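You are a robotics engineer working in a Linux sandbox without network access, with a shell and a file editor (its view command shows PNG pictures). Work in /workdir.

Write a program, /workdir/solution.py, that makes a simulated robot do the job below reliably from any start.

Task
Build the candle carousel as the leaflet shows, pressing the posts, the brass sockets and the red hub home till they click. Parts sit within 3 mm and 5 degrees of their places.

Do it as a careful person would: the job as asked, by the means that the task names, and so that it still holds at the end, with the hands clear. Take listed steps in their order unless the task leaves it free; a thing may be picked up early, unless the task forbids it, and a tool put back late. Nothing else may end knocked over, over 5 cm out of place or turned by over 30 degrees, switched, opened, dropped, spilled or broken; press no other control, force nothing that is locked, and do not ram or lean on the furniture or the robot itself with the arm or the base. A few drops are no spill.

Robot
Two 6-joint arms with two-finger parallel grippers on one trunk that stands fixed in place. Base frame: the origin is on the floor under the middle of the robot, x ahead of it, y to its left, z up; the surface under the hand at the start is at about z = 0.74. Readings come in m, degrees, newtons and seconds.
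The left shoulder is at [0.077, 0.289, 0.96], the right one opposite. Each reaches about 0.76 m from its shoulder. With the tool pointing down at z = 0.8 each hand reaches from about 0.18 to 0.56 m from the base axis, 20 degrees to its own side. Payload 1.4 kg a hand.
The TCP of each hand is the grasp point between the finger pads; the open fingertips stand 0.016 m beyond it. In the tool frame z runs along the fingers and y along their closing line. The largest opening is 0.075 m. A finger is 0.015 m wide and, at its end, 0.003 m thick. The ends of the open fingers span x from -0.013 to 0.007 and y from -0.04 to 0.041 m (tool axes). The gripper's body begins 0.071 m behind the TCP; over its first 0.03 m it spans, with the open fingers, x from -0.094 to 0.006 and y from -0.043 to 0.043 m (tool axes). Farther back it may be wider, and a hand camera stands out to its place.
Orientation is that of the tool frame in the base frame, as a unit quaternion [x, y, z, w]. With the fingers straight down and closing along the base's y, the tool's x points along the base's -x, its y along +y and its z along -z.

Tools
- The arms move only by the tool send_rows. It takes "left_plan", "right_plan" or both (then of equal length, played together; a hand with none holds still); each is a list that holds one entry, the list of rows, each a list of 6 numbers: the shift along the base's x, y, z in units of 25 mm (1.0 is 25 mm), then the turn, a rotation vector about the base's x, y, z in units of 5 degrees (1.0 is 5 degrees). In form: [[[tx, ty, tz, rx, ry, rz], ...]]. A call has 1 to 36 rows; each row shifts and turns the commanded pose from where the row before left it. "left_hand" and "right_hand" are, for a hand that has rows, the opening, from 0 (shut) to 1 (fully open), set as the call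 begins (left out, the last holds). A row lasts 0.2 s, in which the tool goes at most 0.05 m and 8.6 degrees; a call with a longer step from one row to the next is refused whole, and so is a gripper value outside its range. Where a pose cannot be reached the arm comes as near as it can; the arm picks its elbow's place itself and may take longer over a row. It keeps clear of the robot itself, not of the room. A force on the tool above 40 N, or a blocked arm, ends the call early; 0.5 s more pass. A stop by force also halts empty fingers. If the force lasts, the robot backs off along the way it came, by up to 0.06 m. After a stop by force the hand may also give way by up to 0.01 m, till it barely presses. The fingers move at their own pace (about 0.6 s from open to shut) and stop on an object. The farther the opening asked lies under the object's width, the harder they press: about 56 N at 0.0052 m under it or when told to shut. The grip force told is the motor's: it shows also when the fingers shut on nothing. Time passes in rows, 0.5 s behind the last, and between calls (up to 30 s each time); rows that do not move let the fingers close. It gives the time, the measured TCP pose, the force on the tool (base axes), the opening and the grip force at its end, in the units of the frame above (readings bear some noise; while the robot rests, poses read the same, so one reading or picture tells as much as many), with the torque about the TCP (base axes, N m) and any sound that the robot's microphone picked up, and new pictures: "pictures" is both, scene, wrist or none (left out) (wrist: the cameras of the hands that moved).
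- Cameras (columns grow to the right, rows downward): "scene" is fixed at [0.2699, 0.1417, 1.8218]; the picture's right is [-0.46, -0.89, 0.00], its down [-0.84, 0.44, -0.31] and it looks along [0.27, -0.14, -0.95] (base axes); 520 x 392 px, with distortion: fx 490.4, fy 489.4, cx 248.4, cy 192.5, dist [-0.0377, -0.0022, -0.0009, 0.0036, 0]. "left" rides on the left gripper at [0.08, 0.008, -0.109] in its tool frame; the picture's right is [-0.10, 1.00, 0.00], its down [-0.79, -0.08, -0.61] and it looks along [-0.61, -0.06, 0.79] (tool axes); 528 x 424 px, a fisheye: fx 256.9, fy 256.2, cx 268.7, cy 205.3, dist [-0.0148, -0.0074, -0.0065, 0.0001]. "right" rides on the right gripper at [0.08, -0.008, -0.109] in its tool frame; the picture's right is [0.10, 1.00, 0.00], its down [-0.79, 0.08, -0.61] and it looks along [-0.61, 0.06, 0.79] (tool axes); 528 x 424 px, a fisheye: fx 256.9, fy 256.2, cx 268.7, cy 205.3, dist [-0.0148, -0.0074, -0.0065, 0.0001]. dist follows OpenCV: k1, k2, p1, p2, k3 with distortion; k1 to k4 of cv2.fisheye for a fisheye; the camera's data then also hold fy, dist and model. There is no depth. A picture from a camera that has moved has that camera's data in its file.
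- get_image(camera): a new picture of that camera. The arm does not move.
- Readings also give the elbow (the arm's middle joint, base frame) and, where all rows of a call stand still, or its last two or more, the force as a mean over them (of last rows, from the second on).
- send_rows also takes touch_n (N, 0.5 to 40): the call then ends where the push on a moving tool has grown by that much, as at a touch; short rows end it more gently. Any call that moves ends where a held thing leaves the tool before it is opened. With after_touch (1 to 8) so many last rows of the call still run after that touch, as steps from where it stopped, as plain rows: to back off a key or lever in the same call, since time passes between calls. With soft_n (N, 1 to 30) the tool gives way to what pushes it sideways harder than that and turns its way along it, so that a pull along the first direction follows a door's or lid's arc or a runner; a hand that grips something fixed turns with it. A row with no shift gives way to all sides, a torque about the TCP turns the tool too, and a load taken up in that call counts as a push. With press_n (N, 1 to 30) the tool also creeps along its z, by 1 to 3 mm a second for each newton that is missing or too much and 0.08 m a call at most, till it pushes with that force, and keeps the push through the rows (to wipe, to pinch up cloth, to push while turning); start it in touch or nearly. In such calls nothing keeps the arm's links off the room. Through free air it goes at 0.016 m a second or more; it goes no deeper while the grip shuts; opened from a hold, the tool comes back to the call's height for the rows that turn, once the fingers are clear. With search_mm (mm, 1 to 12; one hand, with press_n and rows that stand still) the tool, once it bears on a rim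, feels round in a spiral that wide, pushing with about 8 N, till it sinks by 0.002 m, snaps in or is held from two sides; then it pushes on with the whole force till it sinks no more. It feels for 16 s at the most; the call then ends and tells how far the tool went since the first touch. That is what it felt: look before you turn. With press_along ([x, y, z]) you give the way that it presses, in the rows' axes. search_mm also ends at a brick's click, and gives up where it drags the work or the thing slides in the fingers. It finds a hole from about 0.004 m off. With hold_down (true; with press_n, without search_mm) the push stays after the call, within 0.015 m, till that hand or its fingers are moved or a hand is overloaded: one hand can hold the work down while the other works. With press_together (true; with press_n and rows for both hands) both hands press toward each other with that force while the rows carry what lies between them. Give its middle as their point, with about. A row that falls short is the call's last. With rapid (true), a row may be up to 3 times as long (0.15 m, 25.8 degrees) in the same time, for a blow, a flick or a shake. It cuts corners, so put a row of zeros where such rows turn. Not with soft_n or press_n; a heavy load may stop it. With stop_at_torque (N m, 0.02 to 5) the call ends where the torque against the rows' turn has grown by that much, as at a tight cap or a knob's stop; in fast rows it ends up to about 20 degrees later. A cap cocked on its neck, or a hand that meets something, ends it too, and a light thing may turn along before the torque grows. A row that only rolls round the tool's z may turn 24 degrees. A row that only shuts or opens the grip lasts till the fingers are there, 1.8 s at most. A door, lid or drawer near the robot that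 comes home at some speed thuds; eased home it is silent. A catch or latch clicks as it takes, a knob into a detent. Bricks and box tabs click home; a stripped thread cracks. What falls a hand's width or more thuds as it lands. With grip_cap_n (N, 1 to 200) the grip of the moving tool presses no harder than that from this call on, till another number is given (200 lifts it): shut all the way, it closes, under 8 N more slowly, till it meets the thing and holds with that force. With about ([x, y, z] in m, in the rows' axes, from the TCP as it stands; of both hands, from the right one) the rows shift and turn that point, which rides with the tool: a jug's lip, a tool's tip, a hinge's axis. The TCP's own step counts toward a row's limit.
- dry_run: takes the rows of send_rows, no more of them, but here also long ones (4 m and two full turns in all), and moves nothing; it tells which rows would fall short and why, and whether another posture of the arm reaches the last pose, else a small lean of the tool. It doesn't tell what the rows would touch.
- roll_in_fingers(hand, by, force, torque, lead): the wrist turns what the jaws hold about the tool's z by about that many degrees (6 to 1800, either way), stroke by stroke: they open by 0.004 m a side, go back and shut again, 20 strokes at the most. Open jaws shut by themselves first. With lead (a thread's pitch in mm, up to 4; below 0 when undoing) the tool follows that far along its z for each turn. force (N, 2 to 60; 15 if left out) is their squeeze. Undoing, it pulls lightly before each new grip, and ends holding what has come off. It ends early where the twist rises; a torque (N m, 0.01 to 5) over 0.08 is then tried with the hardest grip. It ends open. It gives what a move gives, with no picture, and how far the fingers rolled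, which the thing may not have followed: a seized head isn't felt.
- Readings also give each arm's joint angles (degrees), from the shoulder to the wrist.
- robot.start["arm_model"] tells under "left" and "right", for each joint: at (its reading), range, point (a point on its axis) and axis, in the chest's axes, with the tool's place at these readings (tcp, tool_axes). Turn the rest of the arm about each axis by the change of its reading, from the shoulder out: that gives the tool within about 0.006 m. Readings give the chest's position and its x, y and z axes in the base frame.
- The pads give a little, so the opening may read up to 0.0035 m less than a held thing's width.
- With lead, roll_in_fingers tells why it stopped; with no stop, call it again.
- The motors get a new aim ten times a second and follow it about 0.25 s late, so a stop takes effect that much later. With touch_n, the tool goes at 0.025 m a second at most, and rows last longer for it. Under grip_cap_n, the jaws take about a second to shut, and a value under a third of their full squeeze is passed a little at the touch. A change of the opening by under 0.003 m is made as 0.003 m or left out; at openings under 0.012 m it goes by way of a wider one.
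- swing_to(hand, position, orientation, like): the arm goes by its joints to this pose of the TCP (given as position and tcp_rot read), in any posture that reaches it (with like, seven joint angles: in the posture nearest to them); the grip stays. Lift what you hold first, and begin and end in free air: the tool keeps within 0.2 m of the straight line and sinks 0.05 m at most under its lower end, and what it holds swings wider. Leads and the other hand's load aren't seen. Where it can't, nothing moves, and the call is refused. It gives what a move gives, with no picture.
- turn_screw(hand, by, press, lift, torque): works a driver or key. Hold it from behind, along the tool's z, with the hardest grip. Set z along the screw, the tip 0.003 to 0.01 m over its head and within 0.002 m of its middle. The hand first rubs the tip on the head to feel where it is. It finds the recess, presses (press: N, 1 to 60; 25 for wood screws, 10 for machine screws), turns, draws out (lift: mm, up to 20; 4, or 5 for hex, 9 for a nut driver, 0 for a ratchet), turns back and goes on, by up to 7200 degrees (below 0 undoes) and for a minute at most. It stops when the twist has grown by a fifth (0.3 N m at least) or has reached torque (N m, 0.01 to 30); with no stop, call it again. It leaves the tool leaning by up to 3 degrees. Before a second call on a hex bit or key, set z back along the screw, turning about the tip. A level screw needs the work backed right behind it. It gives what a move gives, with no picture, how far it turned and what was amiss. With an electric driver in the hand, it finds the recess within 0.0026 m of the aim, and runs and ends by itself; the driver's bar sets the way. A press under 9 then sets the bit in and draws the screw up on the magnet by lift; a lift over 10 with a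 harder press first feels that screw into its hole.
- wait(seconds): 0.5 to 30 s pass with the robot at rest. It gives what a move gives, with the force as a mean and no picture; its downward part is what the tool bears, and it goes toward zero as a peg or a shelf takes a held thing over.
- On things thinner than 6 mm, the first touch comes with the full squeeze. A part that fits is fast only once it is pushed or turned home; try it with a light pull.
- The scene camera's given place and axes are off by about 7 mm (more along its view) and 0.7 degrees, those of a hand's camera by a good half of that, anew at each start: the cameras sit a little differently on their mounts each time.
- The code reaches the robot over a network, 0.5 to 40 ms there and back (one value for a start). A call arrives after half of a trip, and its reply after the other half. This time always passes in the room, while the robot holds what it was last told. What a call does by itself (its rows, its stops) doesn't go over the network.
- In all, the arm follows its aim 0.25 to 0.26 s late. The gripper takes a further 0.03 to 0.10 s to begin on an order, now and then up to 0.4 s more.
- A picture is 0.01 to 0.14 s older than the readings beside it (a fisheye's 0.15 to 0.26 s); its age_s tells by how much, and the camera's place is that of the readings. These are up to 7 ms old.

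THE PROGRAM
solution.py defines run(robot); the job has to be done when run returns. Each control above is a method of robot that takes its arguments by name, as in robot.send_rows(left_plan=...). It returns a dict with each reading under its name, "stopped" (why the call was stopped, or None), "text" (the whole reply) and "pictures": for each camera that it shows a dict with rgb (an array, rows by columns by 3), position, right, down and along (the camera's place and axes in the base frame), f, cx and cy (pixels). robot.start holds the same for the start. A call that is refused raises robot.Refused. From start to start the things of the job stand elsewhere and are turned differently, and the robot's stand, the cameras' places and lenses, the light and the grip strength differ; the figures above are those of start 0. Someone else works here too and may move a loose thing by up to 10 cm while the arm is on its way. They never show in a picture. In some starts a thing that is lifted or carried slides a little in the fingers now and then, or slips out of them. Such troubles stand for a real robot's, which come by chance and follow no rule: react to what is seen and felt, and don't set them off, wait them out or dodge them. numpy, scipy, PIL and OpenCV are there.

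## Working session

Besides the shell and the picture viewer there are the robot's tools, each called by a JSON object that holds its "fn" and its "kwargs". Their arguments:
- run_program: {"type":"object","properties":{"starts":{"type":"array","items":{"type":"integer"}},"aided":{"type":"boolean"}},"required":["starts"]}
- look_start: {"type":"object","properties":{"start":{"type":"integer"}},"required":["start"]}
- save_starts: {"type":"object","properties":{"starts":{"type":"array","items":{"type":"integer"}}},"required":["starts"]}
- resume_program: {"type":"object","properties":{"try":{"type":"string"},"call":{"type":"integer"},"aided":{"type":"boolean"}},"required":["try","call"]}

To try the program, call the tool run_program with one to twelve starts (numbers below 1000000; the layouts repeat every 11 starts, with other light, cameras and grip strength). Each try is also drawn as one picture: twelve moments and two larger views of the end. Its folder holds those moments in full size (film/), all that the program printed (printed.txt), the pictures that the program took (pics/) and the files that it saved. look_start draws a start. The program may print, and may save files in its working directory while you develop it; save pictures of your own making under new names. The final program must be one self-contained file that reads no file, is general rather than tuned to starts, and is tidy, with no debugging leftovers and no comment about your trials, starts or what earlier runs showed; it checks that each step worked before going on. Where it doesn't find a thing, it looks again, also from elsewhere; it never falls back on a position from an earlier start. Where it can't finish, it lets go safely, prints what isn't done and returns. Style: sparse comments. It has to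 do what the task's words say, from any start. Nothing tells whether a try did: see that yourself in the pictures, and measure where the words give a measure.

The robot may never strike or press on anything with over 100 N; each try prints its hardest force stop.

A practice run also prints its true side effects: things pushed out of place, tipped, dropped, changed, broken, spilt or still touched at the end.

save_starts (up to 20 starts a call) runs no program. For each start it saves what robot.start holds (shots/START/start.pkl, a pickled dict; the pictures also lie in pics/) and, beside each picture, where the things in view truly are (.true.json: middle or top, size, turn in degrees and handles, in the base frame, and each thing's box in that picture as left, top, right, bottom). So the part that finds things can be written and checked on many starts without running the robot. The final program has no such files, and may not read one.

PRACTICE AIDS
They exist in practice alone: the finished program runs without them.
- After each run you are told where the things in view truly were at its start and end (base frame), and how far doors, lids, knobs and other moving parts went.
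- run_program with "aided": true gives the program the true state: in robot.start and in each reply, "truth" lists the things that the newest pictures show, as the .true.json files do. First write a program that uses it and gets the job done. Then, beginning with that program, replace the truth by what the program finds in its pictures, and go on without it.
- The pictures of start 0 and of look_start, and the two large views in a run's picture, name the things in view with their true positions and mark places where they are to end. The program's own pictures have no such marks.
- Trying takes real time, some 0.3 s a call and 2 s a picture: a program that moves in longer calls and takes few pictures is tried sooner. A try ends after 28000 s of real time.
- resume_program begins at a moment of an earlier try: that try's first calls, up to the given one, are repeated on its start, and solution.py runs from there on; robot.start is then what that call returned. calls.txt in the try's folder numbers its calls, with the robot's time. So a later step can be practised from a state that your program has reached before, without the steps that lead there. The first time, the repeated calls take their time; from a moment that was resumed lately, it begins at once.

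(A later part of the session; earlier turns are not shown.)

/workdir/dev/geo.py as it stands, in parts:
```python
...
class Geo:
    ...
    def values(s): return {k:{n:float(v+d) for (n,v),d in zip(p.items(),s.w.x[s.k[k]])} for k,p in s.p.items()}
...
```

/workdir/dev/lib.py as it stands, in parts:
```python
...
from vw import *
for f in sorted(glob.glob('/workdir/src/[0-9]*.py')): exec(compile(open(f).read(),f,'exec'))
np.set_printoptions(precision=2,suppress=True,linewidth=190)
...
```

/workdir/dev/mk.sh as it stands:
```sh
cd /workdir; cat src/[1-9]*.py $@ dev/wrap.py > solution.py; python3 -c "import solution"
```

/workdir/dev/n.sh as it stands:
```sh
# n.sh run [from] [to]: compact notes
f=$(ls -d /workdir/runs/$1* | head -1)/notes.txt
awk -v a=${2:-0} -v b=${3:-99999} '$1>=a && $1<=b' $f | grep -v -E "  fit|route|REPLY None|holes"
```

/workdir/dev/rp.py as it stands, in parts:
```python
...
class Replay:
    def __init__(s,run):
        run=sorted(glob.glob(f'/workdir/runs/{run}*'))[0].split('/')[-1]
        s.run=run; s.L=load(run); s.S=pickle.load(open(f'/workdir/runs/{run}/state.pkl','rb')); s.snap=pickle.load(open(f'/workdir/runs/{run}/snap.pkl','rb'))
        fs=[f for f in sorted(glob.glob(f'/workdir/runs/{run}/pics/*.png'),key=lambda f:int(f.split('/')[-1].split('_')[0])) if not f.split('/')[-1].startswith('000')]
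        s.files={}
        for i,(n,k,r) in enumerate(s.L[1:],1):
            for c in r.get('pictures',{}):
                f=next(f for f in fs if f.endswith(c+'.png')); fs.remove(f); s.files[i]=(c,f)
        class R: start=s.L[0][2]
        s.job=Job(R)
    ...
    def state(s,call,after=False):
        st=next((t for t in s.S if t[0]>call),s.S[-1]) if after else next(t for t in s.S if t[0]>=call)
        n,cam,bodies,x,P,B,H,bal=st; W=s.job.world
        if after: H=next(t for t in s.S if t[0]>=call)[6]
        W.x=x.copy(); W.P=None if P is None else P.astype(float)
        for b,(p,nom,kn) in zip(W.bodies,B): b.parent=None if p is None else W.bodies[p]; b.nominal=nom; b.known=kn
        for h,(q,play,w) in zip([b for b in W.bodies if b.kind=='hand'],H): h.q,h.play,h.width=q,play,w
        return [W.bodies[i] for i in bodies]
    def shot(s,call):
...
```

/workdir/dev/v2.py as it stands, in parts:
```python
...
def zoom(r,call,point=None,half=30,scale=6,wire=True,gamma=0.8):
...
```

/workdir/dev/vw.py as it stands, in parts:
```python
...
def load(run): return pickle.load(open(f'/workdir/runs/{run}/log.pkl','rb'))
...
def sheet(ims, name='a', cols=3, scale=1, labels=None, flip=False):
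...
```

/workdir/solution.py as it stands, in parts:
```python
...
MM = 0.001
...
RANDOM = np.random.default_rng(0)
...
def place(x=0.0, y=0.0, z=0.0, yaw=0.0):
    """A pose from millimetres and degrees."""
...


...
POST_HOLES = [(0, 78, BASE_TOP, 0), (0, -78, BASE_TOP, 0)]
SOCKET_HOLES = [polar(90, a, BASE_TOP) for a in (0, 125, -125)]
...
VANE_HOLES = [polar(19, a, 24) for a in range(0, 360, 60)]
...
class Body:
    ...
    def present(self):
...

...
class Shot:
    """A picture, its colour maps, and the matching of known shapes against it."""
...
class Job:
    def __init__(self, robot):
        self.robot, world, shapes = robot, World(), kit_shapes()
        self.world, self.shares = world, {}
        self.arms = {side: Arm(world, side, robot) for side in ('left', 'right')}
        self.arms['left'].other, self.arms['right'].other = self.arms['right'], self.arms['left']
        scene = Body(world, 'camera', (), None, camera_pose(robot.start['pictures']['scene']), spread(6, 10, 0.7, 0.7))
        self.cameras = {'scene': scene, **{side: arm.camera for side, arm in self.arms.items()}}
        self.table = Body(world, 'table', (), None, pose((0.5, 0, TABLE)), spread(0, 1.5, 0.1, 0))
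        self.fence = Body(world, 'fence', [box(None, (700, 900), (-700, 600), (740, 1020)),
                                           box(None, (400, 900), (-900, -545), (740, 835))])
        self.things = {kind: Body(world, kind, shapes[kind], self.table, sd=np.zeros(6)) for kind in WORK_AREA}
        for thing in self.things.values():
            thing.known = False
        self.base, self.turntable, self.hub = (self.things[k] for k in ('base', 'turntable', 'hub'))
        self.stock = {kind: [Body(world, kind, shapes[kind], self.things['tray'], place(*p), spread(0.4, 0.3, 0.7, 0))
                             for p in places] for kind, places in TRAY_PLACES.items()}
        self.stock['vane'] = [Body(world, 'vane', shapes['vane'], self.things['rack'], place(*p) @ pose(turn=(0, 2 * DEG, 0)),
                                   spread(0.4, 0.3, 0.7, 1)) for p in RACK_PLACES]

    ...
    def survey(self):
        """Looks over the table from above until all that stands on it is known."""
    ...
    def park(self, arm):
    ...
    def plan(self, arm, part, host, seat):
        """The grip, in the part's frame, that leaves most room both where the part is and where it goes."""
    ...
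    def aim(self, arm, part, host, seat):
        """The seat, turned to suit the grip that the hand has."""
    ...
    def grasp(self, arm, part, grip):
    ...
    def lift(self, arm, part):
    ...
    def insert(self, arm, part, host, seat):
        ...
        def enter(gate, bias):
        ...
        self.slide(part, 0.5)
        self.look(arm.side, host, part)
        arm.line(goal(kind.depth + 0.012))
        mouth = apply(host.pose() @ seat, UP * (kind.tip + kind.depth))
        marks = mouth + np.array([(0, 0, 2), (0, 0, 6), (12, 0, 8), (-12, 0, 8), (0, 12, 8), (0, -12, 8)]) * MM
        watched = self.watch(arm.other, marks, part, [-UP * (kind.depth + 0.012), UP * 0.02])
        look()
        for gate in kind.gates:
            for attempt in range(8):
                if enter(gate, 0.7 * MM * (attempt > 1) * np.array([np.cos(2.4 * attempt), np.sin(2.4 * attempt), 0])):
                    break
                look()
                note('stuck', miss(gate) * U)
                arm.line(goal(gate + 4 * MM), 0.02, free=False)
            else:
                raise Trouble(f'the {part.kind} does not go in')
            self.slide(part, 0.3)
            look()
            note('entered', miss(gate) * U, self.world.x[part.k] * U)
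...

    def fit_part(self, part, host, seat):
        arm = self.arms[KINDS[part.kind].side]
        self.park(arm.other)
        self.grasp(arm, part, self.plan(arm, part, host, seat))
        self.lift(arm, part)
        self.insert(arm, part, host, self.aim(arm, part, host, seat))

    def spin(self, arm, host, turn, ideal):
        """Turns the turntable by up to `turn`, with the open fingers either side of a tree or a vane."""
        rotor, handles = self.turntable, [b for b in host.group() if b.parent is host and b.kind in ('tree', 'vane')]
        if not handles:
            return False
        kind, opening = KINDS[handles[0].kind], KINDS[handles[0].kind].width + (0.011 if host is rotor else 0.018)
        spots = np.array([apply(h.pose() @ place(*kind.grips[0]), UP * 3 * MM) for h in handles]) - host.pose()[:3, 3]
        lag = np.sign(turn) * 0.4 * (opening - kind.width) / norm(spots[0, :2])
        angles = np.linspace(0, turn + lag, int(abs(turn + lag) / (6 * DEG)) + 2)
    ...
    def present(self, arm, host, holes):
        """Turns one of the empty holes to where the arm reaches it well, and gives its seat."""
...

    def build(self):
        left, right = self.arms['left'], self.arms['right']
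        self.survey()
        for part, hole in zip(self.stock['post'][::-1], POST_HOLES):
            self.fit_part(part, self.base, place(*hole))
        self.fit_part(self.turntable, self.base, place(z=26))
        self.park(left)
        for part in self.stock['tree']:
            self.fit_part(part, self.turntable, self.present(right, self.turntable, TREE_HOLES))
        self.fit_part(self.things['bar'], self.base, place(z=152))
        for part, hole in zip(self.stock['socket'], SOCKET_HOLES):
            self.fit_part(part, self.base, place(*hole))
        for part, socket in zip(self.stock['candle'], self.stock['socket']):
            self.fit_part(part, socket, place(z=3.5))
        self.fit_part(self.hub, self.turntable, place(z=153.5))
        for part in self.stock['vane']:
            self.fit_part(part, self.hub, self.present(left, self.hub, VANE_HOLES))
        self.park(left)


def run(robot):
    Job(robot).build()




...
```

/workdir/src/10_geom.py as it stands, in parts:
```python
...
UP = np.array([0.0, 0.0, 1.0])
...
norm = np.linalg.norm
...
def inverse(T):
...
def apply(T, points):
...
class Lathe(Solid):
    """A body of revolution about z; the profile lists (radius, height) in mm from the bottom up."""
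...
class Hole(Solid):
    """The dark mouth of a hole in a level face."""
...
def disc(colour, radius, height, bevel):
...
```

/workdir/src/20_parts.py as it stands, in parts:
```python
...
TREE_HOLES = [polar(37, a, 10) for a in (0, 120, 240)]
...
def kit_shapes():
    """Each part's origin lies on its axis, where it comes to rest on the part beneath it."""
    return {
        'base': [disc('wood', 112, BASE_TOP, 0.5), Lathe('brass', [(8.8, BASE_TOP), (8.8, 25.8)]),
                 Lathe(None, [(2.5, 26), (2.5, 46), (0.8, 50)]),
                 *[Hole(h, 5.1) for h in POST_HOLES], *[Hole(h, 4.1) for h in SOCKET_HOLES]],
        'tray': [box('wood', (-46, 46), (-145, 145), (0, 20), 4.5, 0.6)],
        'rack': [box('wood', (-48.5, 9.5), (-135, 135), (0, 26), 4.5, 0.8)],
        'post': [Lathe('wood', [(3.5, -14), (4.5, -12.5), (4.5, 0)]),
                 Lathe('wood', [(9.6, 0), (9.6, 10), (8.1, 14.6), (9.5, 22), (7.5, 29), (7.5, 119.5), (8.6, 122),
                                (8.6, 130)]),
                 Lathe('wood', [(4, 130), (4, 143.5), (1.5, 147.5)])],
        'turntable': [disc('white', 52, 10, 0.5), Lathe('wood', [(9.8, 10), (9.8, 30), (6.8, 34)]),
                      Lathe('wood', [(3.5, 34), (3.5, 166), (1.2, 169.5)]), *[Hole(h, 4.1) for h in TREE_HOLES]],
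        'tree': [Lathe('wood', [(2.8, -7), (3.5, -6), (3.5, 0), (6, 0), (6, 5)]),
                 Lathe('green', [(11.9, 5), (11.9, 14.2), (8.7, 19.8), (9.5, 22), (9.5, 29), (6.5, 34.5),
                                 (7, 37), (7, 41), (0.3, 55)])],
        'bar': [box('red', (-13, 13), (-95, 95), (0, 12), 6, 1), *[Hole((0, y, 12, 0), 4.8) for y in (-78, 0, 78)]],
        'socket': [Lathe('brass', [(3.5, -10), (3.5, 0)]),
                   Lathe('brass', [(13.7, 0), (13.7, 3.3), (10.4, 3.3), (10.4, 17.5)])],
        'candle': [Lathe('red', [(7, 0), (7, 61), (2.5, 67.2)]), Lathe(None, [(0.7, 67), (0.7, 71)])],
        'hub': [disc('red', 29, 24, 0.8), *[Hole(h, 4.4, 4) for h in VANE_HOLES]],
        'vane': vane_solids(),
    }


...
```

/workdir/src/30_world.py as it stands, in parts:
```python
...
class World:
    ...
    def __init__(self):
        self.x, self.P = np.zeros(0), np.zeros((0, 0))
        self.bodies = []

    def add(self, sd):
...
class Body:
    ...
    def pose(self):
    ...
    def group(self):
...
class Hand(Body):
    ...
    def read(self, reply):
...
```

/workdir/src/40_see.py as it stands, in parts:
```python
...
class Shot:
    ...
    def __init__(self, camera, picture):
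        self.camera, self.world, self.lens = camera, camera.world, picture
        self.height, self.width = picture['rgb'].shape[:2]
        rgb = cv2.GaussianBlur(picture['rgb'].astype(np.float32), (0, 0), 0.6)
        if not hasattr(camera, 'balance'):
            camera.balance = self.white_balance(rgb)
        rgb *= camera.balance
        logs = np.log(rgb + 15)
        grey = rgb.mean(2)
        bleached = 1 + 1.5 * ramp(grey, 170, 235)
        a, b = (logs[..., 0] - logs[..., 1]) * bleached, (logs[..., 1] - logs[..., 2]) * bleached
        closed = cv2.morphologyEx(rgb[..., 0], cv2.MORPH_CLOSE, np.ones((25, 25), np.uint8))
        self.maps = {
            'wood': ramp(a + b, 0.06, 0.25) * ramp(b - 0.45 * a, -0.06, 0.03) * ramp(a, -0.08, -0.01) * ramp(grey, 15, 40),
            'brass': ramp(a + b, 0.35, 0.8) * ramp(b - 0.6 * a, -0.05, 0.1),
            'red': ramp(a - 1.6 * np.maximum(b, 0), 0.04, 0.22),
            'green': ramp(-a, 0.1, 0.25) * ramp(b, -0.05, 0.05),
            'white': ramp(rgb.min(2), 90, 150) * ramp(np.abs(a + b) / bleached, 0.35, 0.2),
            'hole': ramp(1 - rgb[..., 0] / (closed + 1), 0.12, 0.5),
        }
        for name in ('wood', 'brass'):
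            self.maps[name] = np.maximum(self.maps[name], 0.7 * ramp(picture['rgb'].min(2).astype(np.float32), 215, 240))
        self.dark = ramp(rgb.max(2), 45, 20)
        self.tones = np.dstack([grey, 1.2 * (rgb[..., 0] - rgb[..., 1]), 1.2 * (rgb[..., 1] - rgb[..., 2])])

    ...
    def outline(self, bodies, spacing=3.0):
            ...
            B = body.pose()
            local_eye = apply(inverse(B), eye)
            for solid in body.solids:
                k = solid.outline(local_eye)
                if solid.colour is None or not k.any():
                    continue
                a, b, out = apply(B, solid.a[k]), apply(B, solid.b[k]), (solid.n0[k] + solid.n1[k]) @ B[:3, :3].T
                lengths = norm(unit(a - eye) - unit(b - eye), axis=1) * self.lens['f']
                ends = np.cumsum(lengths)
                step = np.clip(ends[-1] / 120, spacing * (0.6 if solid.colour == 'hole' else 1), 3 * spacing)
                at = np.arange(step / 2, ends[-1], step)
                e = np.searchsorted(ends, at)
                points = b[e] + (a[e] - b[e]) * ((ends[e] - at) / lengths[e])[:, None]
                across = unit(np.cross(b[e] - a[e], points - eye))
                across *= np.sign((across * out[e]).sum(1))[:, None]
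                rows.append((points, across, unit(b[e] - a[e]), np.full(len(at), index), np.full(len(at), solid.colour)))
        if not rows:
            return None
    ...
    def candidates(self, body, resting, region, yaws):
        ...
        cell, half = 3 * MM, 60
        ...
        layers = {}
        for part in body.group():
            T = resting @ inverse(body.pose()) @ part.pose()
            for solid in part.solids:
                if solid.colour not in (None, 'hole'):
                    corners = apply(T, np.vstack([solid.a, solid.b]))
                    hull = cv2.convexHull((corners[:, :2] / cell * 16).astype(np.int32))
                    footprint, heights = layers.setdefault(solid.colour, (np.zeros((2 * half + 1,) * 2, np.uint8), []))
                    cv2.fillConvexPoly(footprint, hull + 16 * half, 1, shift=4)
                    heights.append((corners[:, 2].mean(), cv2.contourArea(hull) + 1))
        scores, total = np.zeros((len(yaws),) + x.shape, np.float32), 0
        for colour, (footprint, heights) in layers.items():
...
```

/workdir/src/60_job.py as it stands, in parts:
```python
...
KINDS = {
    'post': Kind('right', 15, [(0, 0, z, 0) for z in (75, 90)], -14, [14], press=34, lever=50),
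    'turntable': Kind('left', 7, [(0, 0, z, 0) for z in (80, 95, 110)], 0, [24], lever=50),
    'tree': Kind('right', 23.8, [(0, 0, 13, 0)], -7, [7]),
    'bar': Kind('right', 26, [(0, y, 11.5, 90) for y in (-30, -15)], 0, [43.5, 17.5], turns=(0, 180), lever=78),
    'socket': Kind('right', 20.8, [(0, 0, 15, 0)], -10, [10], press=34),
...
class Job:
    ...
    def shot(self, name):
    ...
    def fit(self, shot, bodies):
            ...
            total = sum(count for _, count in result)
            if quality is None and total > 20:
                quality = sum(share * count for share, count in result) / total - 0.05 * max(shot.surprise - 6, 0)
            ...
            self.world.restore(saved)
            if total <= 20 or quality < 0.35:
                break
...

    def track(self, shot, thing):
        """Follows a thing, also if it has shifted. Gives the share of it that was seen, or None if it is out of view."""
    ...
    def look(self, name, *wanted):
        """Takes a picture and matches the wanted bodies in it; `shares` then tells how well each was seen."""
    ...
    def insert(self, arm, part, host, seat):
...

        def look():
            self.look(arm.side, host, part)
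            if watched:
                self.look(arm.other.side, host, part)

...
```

View /workdir/view/a.png

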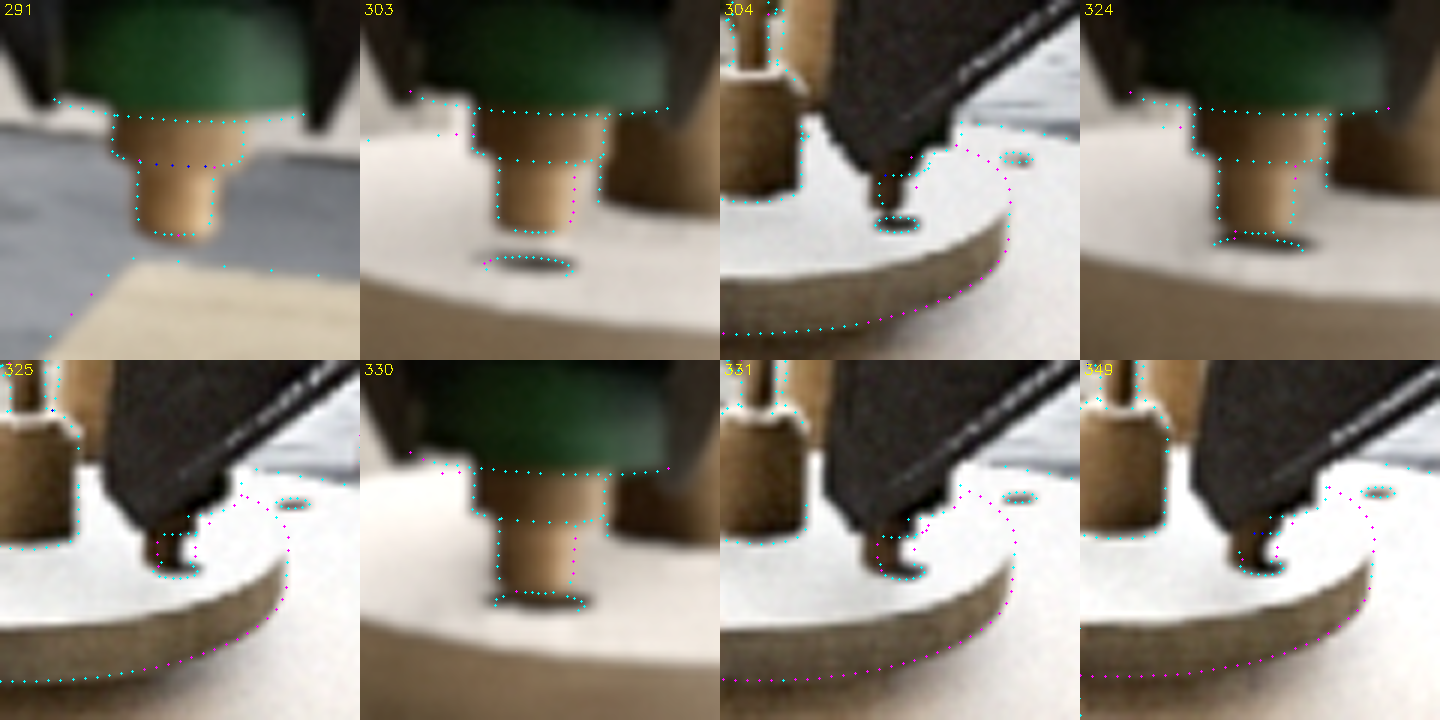

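```bash
cd /workdir; python3 - <<'E'
import re
def sub(f,a,b,n=1):
    s=open(f).read(); assert s.count(a)>=1,(f,a); open(f,'w').write(s.replace(a,b) if n==0 else s.replace(a,b,n))
sub('src/30_world.py',"        self.bodies = []\n","        self.bodies, self.focus = [], np.zeros(3)\n")
sub('src/40_see.py',"""                ends = np.cumsum(lengths)
                step = np.clip(ends[-1] / 120, spacing * (0.6 if solid.colour == 'hole' else 1), 3 * spacing)
                at = np.arange(step / 2, ends[-1], step)
""","""                step = np.clip(lengths.sum() / 120, spacing * (0.6 if solid.colour == 'hole' else 1), 3 * spacing)
                lengths /= np.where(norm((a + b) / 2 - self.world.focus, axis=1) < 0.016, 0.4 * spacing, step)
                ends = np.cumsum(lengths)
                at = np.arange(0.5, ends[-1])
""")
sub('src/40_see.py',"""        for part in body.group():
            T = resting @ inverse(body.pose()) @ part.pose()
            for solid in part.solids:
                if solid.colour not in (None, 'hole'):
                    corners = apply(T, np.vstack([solid.a, solid.b]))
                    hull = cv2.convexHull((corners[:, :2] / cell * 16).astype(np.int32))
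                    footprint, heights = layers.setdefault(solid.colour, (np.zeros((2 * half + 1,) * 2, np.uint8), []))
                    cv2.fillConvexPoly(footprint, hull + 16 * half, 1, shift=4)
                    heights.append((corners[:, 2].mean(), cv2.contourArea(hull) + 1))
""","""        for part in body.group():
            T = resting @ inverse(body.pose()) @ part.pose()
            for solid in part.solids:
                if solid.colour not in (None, 'hole', 'rim'):
                    corners = apply(T, np.vstack([solid.a, solid.b]))
                    hull = cv2.convexHull((corners[:, :2] / cell * 16).astype(np.int32))
                    footprint, heights = layers.setdefault(solid.colour, (np.zeros((2 * half + 1,) * 2, np.uint8), []))
                    cv2.fillConvexPoly(footprint, hull + 16 * half, 1, shift=4)
                    heights.append((corners[:, 2].mean(), cv2.contourArea(hull) + 1))
""")
sub('src/40_see.py',"        self.dark = ramp","        self.maps['rim'] = self.maps['wood']\n        self.dark = ramp")
sub('src/20_parts.py',"""        'turntable': [disc('white', 52, 10, 0.5), Lathe('wood', [(9.8, 10), (9.8, 30), (6.8, 34)]),""",
"""        'turntable': [Lathe('rim', [(51.5, 0), (52, 0.5), (52, 6)]), Lathe('white', [(52, 9.6), (52, 10)]),
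                      Lathe('wood', [(9.8, 10), (9.8, 30), (6.8, 34)]),""")
sub('src/20_parts.py',"[Hole(h, 4.1) for h in TREE_HOLES]","[Hole(h, 4.4) for h in TREE_HOLES]")
sub('src/20_parts.py',"[(2.8, -7), (3.5, -6), (3.5, 0), (6, 0), (6, 5)]","[(3, -8), (3.9, -7), (3.9, 0), (6.2, 0), (6.2, 5)]")
sub('src/60_job.py',"[(0, 0, 13, 0)], -7, [7])","[(0, 0, 13, 0)], -8, [8])")
sub('src/60_job.py',"""        def look():
            self.look(arm.side, host, part)
""","""        def look():
            self.world.focus = apply(host.pose() @ seat, UP * (kind.tip + kind.depth + 0.005))
            self.look(arm.side, host, part)
""")
sub('src/60_job.py',"total > 20","total > 12",0)
sub('src/60_job.py',"total <= 20","total <= 12",0)
E
cat > dev/t10.py <<'E'
from v2 import *
r=Replay(sys.argv[1]); calls=[int(c) for c in sys.argv[2].split(',')]; J=r.job; W=J.world; ims=[]
for c in calls:
    r.state(c); sh=r.shot(c)
    part=[b for b in W.bodies if b.parent in J.arms.values() and b.kind in KINDS][0]
    W.focus=apply(part.pose(),UP*KINDS[part.kind].tip); b4=W.focus-J.turntable.pose()[:3,3]
    print(c,J.track(sh,J.base),J.track(sh,part),{b.kind:round(s,2) for b,s in J.shares.items()},(apply(part.pose(),UP*KINDS[part.kind].tip)-J.turntable.pose()[:3,3]-b4)*1000)
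    st=r.state; r.state=lambda *a,**k:None; ims.append(zoom(r,c)); r.state=st
sheet(ims,cols=4,flip=True,labels=calls)
E
cd dev; export OMP_NUM_THREADS=1; python3 t10.py 015 291,303,304,324,325,330,331,349
```

```text
291 0.7538444900665311 0.7073783957915502 {'base': np.float64(0.85), 'turntable': np.float64(0.69), 'post': np.float64(0.79), 'tree': np.float64(0.71)} [-1.51  2.26  0.48]
303 0.8033103369896211 0.5467598524577483 {'base': np.float64(0.88), 'turntable': np.float64(0.75), 'post': np.float64(0.84), 'tree': np.float64(0.55)} [ 1.25 -0.04 -0.35]
304 0.7398720548687383 0.6592070028969702 {'base': np.float64(0.69), 'turntable': np.float64(0.73), 'post': np.float64(0.85), 'tree': np.float64(0.66)} [ 1.76 -0.11 -0.02]
324 0.776846478661864 0.6088198923836495 {'base': np.float64(0.85), 'turntable': np.float64(0.72), 'post': np.float64(0.81), 'tree': np.float64(0.61)} [-0.83  0.69 -0.23]
325 0.7845217291639486 0.4561083175962627 {'base': np.float64(0.81), 'turntable': np.float64(0.74), 'post': np.float64(0.82), 'tree': np.float64(0.46)} [ 1.67 -0.09 -0.02]
330 0.783270846175014 0.5596436907720246 {'base': np.float64(0.87), 'turntable': np.float64(0.71), 'post': np.float64(0.82), 'tree': np.float64(0.56)} [-0.5  -0.13 -0.12]
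331 0.7811615412054301 0.6184892990158091 {'base': np.float64(0.81), 'turntable': np.float64(0.74), 'post': np.float64(0.81), 'tree': np.float64(0.62)} [ 1.65 -0.   -0.07]
349 0.797385251676338 0.43130377837412304 {'base': np.float64(0.82), 'turntable': np.float64(0.75), 'post': np.float64(0.83), 'tree': np.float64(0.43)} [ 1.13 -0.   -0.04]
```

View /workdir/view/a.png

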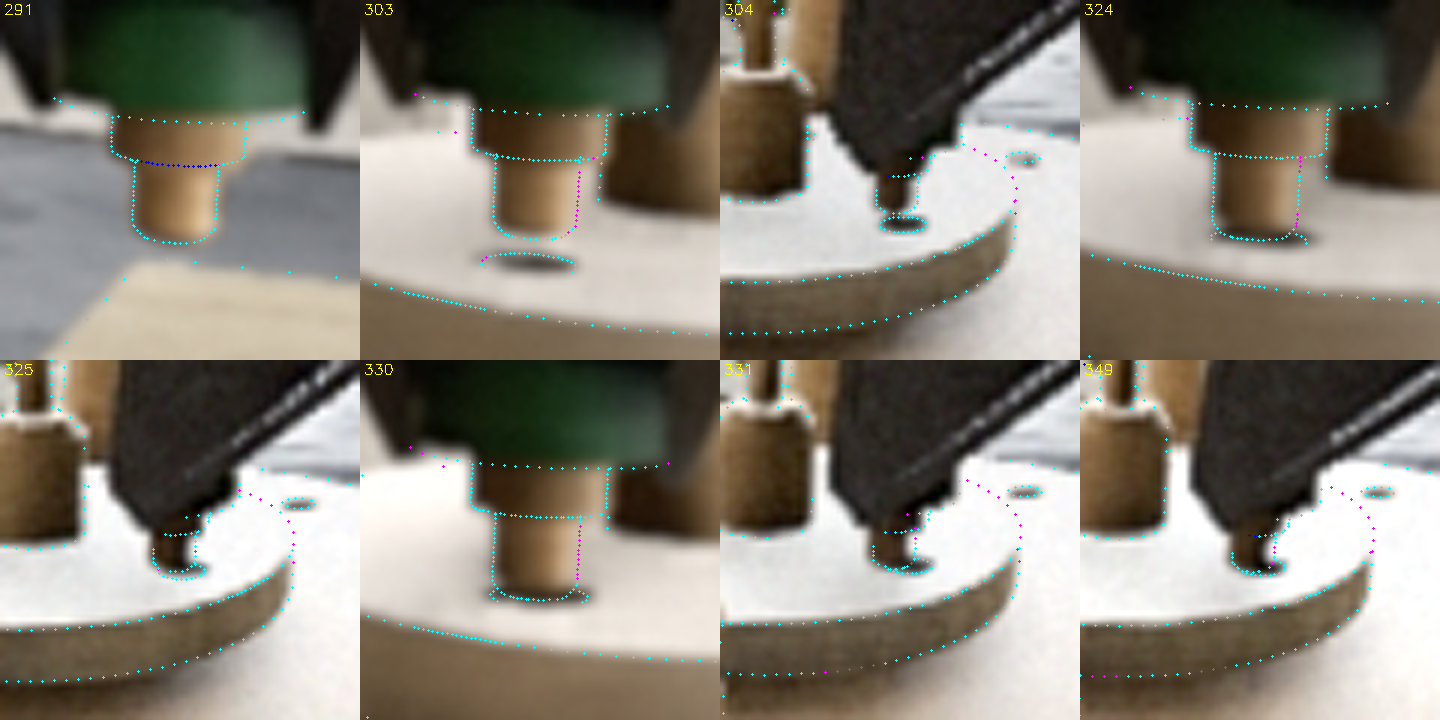

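```bash
cd /workdir; cat > dev/ed.py <<'E'
def sub(f,a,b,n=1):
    f='/workdir/src/'+{'g':'10_geom','p':'20_parts','w':'30_world','s':'40_see','a':'50_arm','j':'60_job','k':'55_scene','h':'58_plan','r':'70_run'}.get(f,f)+'.py'
    s=open(f).read(); assert s.count(a)>=1,(f,a); assert n==0 or s.count(a)==1,('many',f,a); open(f,'w').write(s.replace(a,b))
def between(f,a,b,new):
    f='/workdir/src/'+{'g':'10_geom','p':'20_parts','w':'30_world','s':'40_see','a':'50_arm','j':'60_job','k':'55_scene','h':'58_plan','r':'70_run'}.get(f,f)+'.py'
    s=open(f).read(); assert s.count(a)==1,(f,a); i=s.index(a); j=len(s) if b is None else s.index(b,i+1); open(f,'w').write(s[:i]+new+s[j:])
E
cd dev; python3 - <<'E'
from ed import *
between('j',"    def fit_part(self, part, host, seat):","    def spin(",'''    def fit_part(self, part, host, holes):
        arm = self.arms[KINDS[part.kind].side]
        self.park(arm.other)
        seat = self.present(arm, host, holes) if len(holes) > 1 else place(*holes[0])
        self.grasp(arm, part, self.plan(arm, part, host, seat))
        self.lift(arm, part)
        self.insert(arm, part, host, self.aim(arm, part, host, seat))

''')
between('j',"    def build(self):","def run(robot)",'''    def steps(self):
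        """The leaflet: each part, what it goes on, and the places open to it."""
        stock, base = self.stock, self.base
        return [*[(part, base, [hole]) for part, hole in zip(stock['post'][::-1], POST_HOLES)],
                (self.turntable, base, [(0, 0, 26)]),
                *[(part, self.turntable, TREE_HOLES) for part in stock['tree']],
                (self.things['bar'], base, [(0, 0, 152)]),
                *[(part, base, [hole]) for part, hole in zip(stock['socket'], SOCKET_HOLES)],
                *[(part, socket, [(0, 0, 3.5)]) for part, socket in zip(stock['candle'], stock['socket'])],
                (self.hub, self.turntable, [(0, 0, 153.5)]),
                *[(part, self.hub, VANE_HOLES) for part in stock['vane']]]

    def build(self):
        if not self.done:
            self.survey()
        for part, host, holes in self.steps()[self.done:]:
            self.fit_part(part, host, holes)
            self.done += 1
        for arm in self.arms.values():
            self.park(arm)


''')
sub('j',"self.world, self.shares = world, {}","self.world, self.shares, self.done = world, {}, 0")
sub('j',"""            for attempt in range(8):
                if enter(gate, 0.7 * MM * (attempt > 1) * np.array([np.cos(2.4 * attempt), np.sin(2.4 * attempt), 0])):
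""","""            for attempt in range(11):
                size = (0.6 + 0.12 * attempt) * MM * (attempt > 1)
                if enter(gate, size * np.array([np.cos(2.4 * attempt), np.sin(2.4 * attempt), 0])):
""")
E
cat > wrap.py <<'E'


# ---- development wrapper
import pickle as _pk, time as _tm, os as _os, traceback as _tb, base64 as _b64
_KEYS = ('stopped', 'text', 'taken', 'truth', 'pictures', 'clock')
class _Rec:
    def __init__(s, robot, start):
        s.r = robot; s.start = start; s.Refused = robot.Refused; s.log = [('start', {}, start)]; s.n = 0
    def __getattr__(s, name):
        def f(**k):
            r = getattr(s.r, name)(**k); s.n += 1
            s.log.append((name, k, {a: ({c: {x: y for x, y in p.items() if x != 'rgb'} for c, p in b.items()} if a == 'pictures' else b) for a, b in r.items() if a != 'text' or r.get('stopped') or 'reach' in b}))
            if r.get('stopped') or any(k not in _KEYS and not k.startswith(('left', 'right', 'chest')) for k in r): note('REPLY', r.get('stopped'), {k: v for k, v in r.items() if k not in _KEYS and not k.startswith(('left', 'right', 'chest'))})
            return r
        return f
_LOG = []; _SNAP = []; _STATE = []; _CK = {}
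def _f(v):
    if isinstance(v, (float, np.floating)): return '%.3g' % v
    if isinstance(v, (list, tuple)): return '[' + ' '.join(_f(a) for a in v) + ']'
    if isinstance(v, np.ndarray): return '[' + ' '.join('%.1f' % a if abs(v).max() > 1.5 else '%.2f' % a for a in v.ravel()) + ']'
    return str(v)
def note(*w):
    if w[0] == 'fit':
        _, shot, bodies, res = w
        if sum(c for s, c in res) < 1: return
        cam = shot.camera.parent.side if shot.camera.parent else 'scene'
        w = ['  fit', cam, ' '.join('%s:%.2f/%d' % (b.kind[:4], s, c) for b, (s, c) in zip(bodies, res) if c > 0), 's%.1f' % getattr(shot, 'surprise', 0)]
        if hasattr(shot, 'last'):
            o, wt, seen, fit = shot.last; _SNAP.append((REC.n, cam, w[2], (o['uv'] + o['normal'] * fit[:, None]).astype('f2'), wt.astype('f2'), o['plain']))
    _LOG.append('%d %s' % (REC.n, ' '.join(_f(a) for a in w)))
def _state(W):
    return [(None if b.parent is None else W.bodies.index(b.parent), b.nominal, b.known) for b in W.bodies]
_match = Shot.match
def _m(s, bodies):
    W = s.world; first = not _STATE or _STATE[-1][0] != REC.n
    _STATE.append((REC.n, W.bodies.index(s.camera), [W.bodies.index(b) for b in bodies], W.x.copy(), W.P.astype('f4') if first else None,
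                   _state(W), [(b.q, b.play, b.width) for b in W.bodies if b.kind == 'hand'], s.camera.balance, W.focus))
    return _match(s, bodies)
Shot.match = _m
_ARM = ('q', 'play', 'width', 'friction', 'breakaway', 'command', 'doubt')
_fit_part = Job.fit_part
def _fp(job, *a):
    W = job.world
    _CK[REC.n] = dict(n=REC.n, x=W.x.copy(), P=W.P.copy(), bodies=_state(W), done=job.done, arms={s: {k: np.copy(getattr(m, k)) if k != 'width' else m.width for k in _ARM} for s, m in job.arms.items()},
                      balance={c: getattr(b, 'balance', None) for c, b in job.cameras.items()}, rnd=RANDOM.bit_generator.state)
    note('STEP', job.done, a[0].kind, 'cpu %.0f' % _tm.process_time())
    return _fit_part(job, *a)
Job.fit_part = _fp
_init = Job.__init__
def _i(job, robot):
    _init(job, robot)
    if RESUME:
        c, W = RESUME[1], job.world; W.x, W.P, job.done = c['x'], c['P'], c['done']; RANDOM.bit_generator.state = c['rnd']
        for b, (p, nom, kn) in zip(W.bodies, c['bodies']): b.parent, b.nominal, b.known = None if p is None else W.bodies[p], nom, kn
        for s, m in job.arms.items():
            m.__dict__.update(c['arms'][s])
            for f, sg in zip(m.fingers, (-1, 1)): f.nominal = pose((0, sg * m.width / 2, 0))
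        for n, b in c['balance'].items():
            if b is not None: job.cameras[n].balance = b
Job.__init__ = _i
RESUME = _pk.loads(_b64.b64decode(RESUME)) if 'RESUME' in globals() else None
_run = run
def run(robot):
    global REC
    REC = _Rec(robot, RESUME[0] if RESUME else robot.start); np.set_printoptions(precision=2, suppress=True, linewidth=190)
    if RESUME: REC.n = RESUME[1]['n']; REC.log += [('', {}, {})] * REC.n
    try: _run(REC)
    except Exception: print(_tb.format_exc()[-1000:])
    finally:
        for n, v in dict(log=REC.log, snap=_SNAP, state=_STATE, ck=_CK).items(): _pk.dump(v, open(n + '.pkl', 'wb'))
        open('notes.txt', 'w').write('\n'.join(_LOG) + '\n'); print('cpu %.0f calls %d' % (_tm.process_time(), REC.n))
E
cat > res.py <<'E'
# res.py RUN step [stop]: builds solution.py that resumes at the start of a step
import sys,glob,pickle,base64,os
d=sorted(glob.glob(f'/workdir/runs/{sys.argv[1]}*'))[0]; ck=pickle.load(open(d+'/ck.pkl','rb')); start=pickle.load(open(d+'/log.pkl','rb'))[0][2]
c=next(c for c in ck.values() if c['done']==int(sys.argv[2]))
extra=f"\nRESUME = {base64.b64encode(pickle.dumps((start,c)))!r}\n"
if len(sys.argv)>3: extra+=f"_steps = Job.steps\nJob.steps = lambda s: _steps(s)[:{sys.argv[3]}]\n"
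open('/tmp/res.py','w').write(extra); os.system('sh /workdir/dev/mk.sh /tmp/res.py'); print(d.split('/')[-1],'call',c['n'])
E
python3 - <<'E'
s=open('rp.py').read()
s=s.replace("n,cam,bodies,x,P,B,H,bal=st; W=s.job.world","n,cam,bodies,x,P,B,H,bal=st[:8]; W=s.job.world; W.focus=st[8] if len(st)>8 else np.zeros(3)")
s=s.replace("""        for i,(n,k,r) in enumerate(s.L[1:],1):
            for c in r.get('pictures',{}):
                f=next(f for f in fs if f.endswith(c+'.png')); fs.remove(f); s.files[i]=(c,f)""","""        fs=fs[::-1]
        for i,(n,k,r) in list(enumerate(s.L))[:0:-1]:
            for c in r.get('pictures',{}):
                f=next(f for f in fs if f.endswith(c+'.png')); fs.remove(f); s.files[i]=(c,f)""")
s=s.replace("h.q,h.play,h.width=q,play,w\n","h.q,h.play,h.width=q,play,w; h.fingers[0].nominal=pose((0,-w/2,0)); h.fingers[1].nominal=pose((0,w/2,0))\n")
open('rp.py','w').write(s)
E
sh mk.sh; df -h /workdir | tail -1; du -sh ../runs
```

```text
/dev/vda        252G  2.1G   80G   3% /
577M	../runs
```

{"fn": "run_program", "kwargs": {"starts": [0], "aided": true}}

```text
start 0: the program ran to its end; ended at 640 s after 478 calls; force stops 0; side effects: carousel fir1 is still touched; picture: runs/016_start0/film.png
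truly, at the start (base frame, m): carousel base middle [0.484, -0.053, 0.765], turned -90.0 degrees; turntable middle [0.603, 0.161, 0.825], turned -97.0 degrees; fir tree middle [0.532, -0.232, 0.785], turned 1.0 degrees; small candle middle [0.586, -0.356, 0.782], turned 1.0 degrees; fir tree middle [0.533, -0.282, 0.785], turned 1.0 degrees; small candle middle [0.587, -0.406, 0.782], turned 1.0 degrees; fir tree middle [0.533, -0.332, 0.785], turned 1.0 degrees; small candle middle [0.587, -0.456, 0.782], turned 1.0 degrees; cross bar middle [0.385, -0.33, 0.746], turned -100.0 degrees; vane middle [0.473, 0.332, 0.766], turned -12.0 degrees; vane middle [0.463, 0.288, 0.766], turned -12.0 degrees; vane middle [0.453, 0.244, 0.766], turned -12.0 degrees; vane middle [0.444, 0.2, 0.766], turned -12.0 degrees; vane middle [0.434, 0.156, 0.766], turned -12.0 degrees; vane middle [0.424, 0.112, 0.766], turned -12.0 degrees; turned post middle [0.584, -0.256, 0.828], turned 1.0 degrees
truly, at the end (base frame, m): carousel base middle [0.484, -0.053, 0.765], turned -90.0 degrees; turntable middle [0.484, -0.053, 0.853], turned -33.0 degrees; fir tree middle [0.464, -0.084, 0.802], turned 27.0 degrees; small candle middle [0.586, -0.356, 0.781], turned 1.0 degrees; fir tree middle [0.327, -0.14, 0.854], turned 18.0 degrees; small candle middle [0.586, -0.406, 0.782], turned 1.0 degrees; fir tree middle [0.533, -0.332, 0.785], turned 1.0 degrees; small candle middle [0.587, -0.456, 0.782], turned 1.0 degrees; cross bar middle [0.385, -0.33, 0.746], turned -100.0 degrees; vane middle [0.473, 0.332, 0.766], turned -12.0 degrees; vane middle [0.463, 0.288, 0.766], turned -12.0 degrees; vane middle [0.453, 0.244, 0.766], turned -12.0 degrees; vane middle [0.444, 0.2, 0.766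], turned -12.0 degrees; vane middle [0.434, 0.156, 0.766], turned -12.0 degrees; vane middle [0.424, 0.112, 0.766], turned -12.0 degrees; turned post middle [0.484, -0.131, 0.83], turned 15.0 degrees
ile "solution.py", line 1411, in fit_part
    self.insert(arm, part, host, self.aim(arm, part, host, seat))
    ~~~~~~~~~~~^^^^^^^^^^^^^^^^^^^^^^^^^^^^^^^^^^^^^^^^^^^^^^^^^^
  File "solution.py", line 1366, in insert
    self.approach(arm, goal(kind.depth + 0.02))
    ~~~~~~~~~~~~~^^^^^^^^^^^^^^^^^^^^^^^^^^^^^^
  File "solution.py", line 1292, in approach
    arm.travel(q)
    ~~~~~~~~~~^^^
  File "solution.py", line 999, in travel
    self.swing(nodes[i])
    ~~~~~~~~~~^^^^^^^^^^
  File "solution.py", line 842, in swing
    self.follow(start + (q - start) * eased(length / speed)[:, None])
    ~~~~~~~~~~~^^^^^^^^^^^^^^^^^^^^^^^^^^^^^^^^^^^^^^^^^^^^^^^^^^^^^^
  File "solution.py", line 828, in follow
    self.send(np.vstack([commands, commands[-1]]))
    ~~~~~~~~~^^^^^^^^^^^^^^^^^^^^^^^^^^^^^^^^^^^^^
  File "solution.py", line 818, in send
    raise Trouble(f"the {self.side} arm stopped: {self.reply['stopped'] or 'out of reach'}")
<run_path>.Trouble: the right arm stopped: out of reach

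cpu 59 calls 478
```

```bash
cd /workdir/dev; sh n.sh 016 | cut -c1-170 | grep -v peck | tail -75; python3 - <<'E'
import pickle
L=pickle.load(open('/workdir/runs/016_start0/log.pkl','rb'))
for n,k,r in L[-3:]: print(r.get('text','')[:700], r['right_joint angles'], len(k.get('right_plan',[[]])[0]))
E
```

```text
99 seated [0.21 -0.05 -0.87 -0.15 -0.70 0.00] [-0.09 -1.28 1.47 -0.31 -0.35 -0.24] True
104 placed post [0.32 0.21 0.05 -0.40 0.10 -0.00] 0.833 [491.7 25.9 762.7]
106 STEP 1 post cpu 16
106 plan post 2 20.8 20.8
119 grip miss [-0.40 0.42 0.26 -0.25 -0.07 0.14]
121 width 0.0135 55.9
123 in hand [-0.82 -0.14 0.05 -0.18 0.86 -0.01] 0.858
123 aim [20.8]
127 watch 2.45 56
134 hover [0.3 0.6 -6.0 0.0 0.1 -0.1]
143 hover [0.5 -0.0 -2.3 -0.1 -0.1 -0.2]
150 stuck [-1.4 -0.8 -1.5 -0.3 0.3 -0.2]
156 hover [-1.0 -0.1 -6.1 -0.2 0.3 -0.1]
162 hover [0.0 -0.2 -2.3 -0.1 -0.2 -0.2]
169 stuck [-1.6 -0.8 0.0 -0.2 0.2 -0.2]
177 hover [0.0 0.1 -5.5 -0.2 0.2 -0.1]
181 hover [-0.3 1.2 -3.0 0.0 0.1 0.0]
190 stuck [-0.3 0.4 1.7 0.0 -0.1 -0.1]
199 hover [-0.4 -1.9 -5.2 -0.4 -0.2 -0.3]
213 hover [-0.15 -0.70 -1.46 -0.32 -0.17 -0.22]
220 stuck [-0.5 -0.4 1.8 -0.2 -0.3 -0.2]
227 hover [1.1 -0.3 -5.2 -0.2 -0.2 -0.1]
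232 hover [0.7 0.5 -2.6 -0.1 -0.1 0.0]
238 entered [0.1 -0.1 3.6 -0.0 -0.3 -0.1] [-1.6 -0.5 0.3 -0.3 0.8 0.1]
239 down [-0.88 0.90 -1.09 0.06 0.07 0.08]
240 push 10 [491.5 -131.3 842.8] False
241 push 16 [491.3 -131.1 841.8] True
243 seated [-0.19 -0.27 -0.45 -0.25 0.31 0.01] [-1.6 -0.4 0.3 -0.3 0.6 0.0] True
248 placed post [0.44 0.04 -0.87 -0.31 0.67 0.00] 0.839 [493.1 -129.6 760.0]
251 STEP 2 turntable cpu 30
253 plan turntable 14 20.8 20.8
266 grip miss [-0.14 -0.19 -0.11 0.50 -0.03 0.39]
268 width 0.0059 56.7
270 in hand [-0.02 0.65 0.57 0.09 -0.11 -0.12] 0.824
270 aim [20.4]
275 watch 2.62 89
283 hover [-0.7 0.3 -4.4 -0.6 0.0 -0.1]
297 hover [0.15 0.01 -1.26 -0.66 0.04 -0.05]
304 stuck [-0.73 0.48 1.42 -0.73 0.02 -0.05]
308 hover [-0.6 -0.1 -4.8 -0.3 0.2 0.0]
322 hover [-0.8 -0.5 -1.9 -0.5 0.2 -0.1]
336 hover [2.3 -3.3 1.3 -0.9 -0.2 -0.2]
350 hover [-1.7 0.2 -3.3 -0.3 0.6 -0.2]
357 entered [0.2 -0.2 2.8 -0.6 -0.0 -0.1] [0.50 -0.26 0.74 0.05 -0.26 0.05]
358 down [0.28 -0.37 -0.33 -0.14 0.07 -0.06]
360 seated [-0.21 -0.26 -1.37 -0.10 0.20 0.00] [0.45 -0.19 0.96 0.03 -0.23 0.08] False
365 placed turntable [0.29 0.16 0.61 0.11 0.06 0.28] 0.649 [491.1 -49.4 765.2]
367 STEP 3 tree cpu 44
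369 present [146.2 26.2 -93.8]
369 plan tree 6 4.05 3.03
381 grip miss [-0.37 -0.05 0.78 -0.05 -0.10 0.17]
383 width 0.0224 55.6
385 in hand [0.40 -0.03 0.18 -0.25 -0.48 0.01] 0.597
385 aim [1.8]
390 watch 2.71 84
394 shifted tree 0.663 0.772
398 hover [0.0 -0.5 -5.3 -0.9 -1.3 0.1]
412 hover [0.1 -0.6 -2.4 -0.9 -2.6 -0.1]
426 hover [-0.2 -0.5 -3.1 -0.3 -0.0 -0.2]
430 hover [-0.1 -0.1 -1.8 -0.2 -0.2 -0.2]
435 entered [0.2 0.0 3.7 0.1 -0.8 -0.1] [0.86 -0.12 0.35 -0.58 -0.12 0.41]
436 down [-0.5 -1.5 0.5 0.0 -0.2 -0.1]
438 seated [1.0 -1.1 -1.2 -1.8 -3.0 -1.9] [0.02 -0.11 0.29 -0.48 0.85 0.45] True
443 placed tree [-0.3 -0.0 0.8 -1.0 2.5 -0.0] 0.809 [460.1 -27.1 775.9]
445 STEP 4 tree cpu 55
445 present [149.0 -91.0]
445 spin 149 108 6.88 2.53
459 spun [0.2 0.2 0.1 0.0 -0.2 -9.2]
459 present [57.2 177.2]
459 spin 57.2 11.6 6.81 3.38
459 plan tree 8 4.88 2.45
473 grip miss [0.36 -0.34 0.79 -0.27 -0.24 -0.08]
475 width 0.0224 55.9
477 in hand [0.07 0.07 0.04 0.33 0.82 -0.01] 0.595
477 aim [1.8]
 [2.3, 32.7, 0.0, 126.0, -31.4, 91.2, 5.6] 8Traceback (most recent call last):
  File "<stdin>", line 3, in <module>
KeyError: 'right_joint angles'
```

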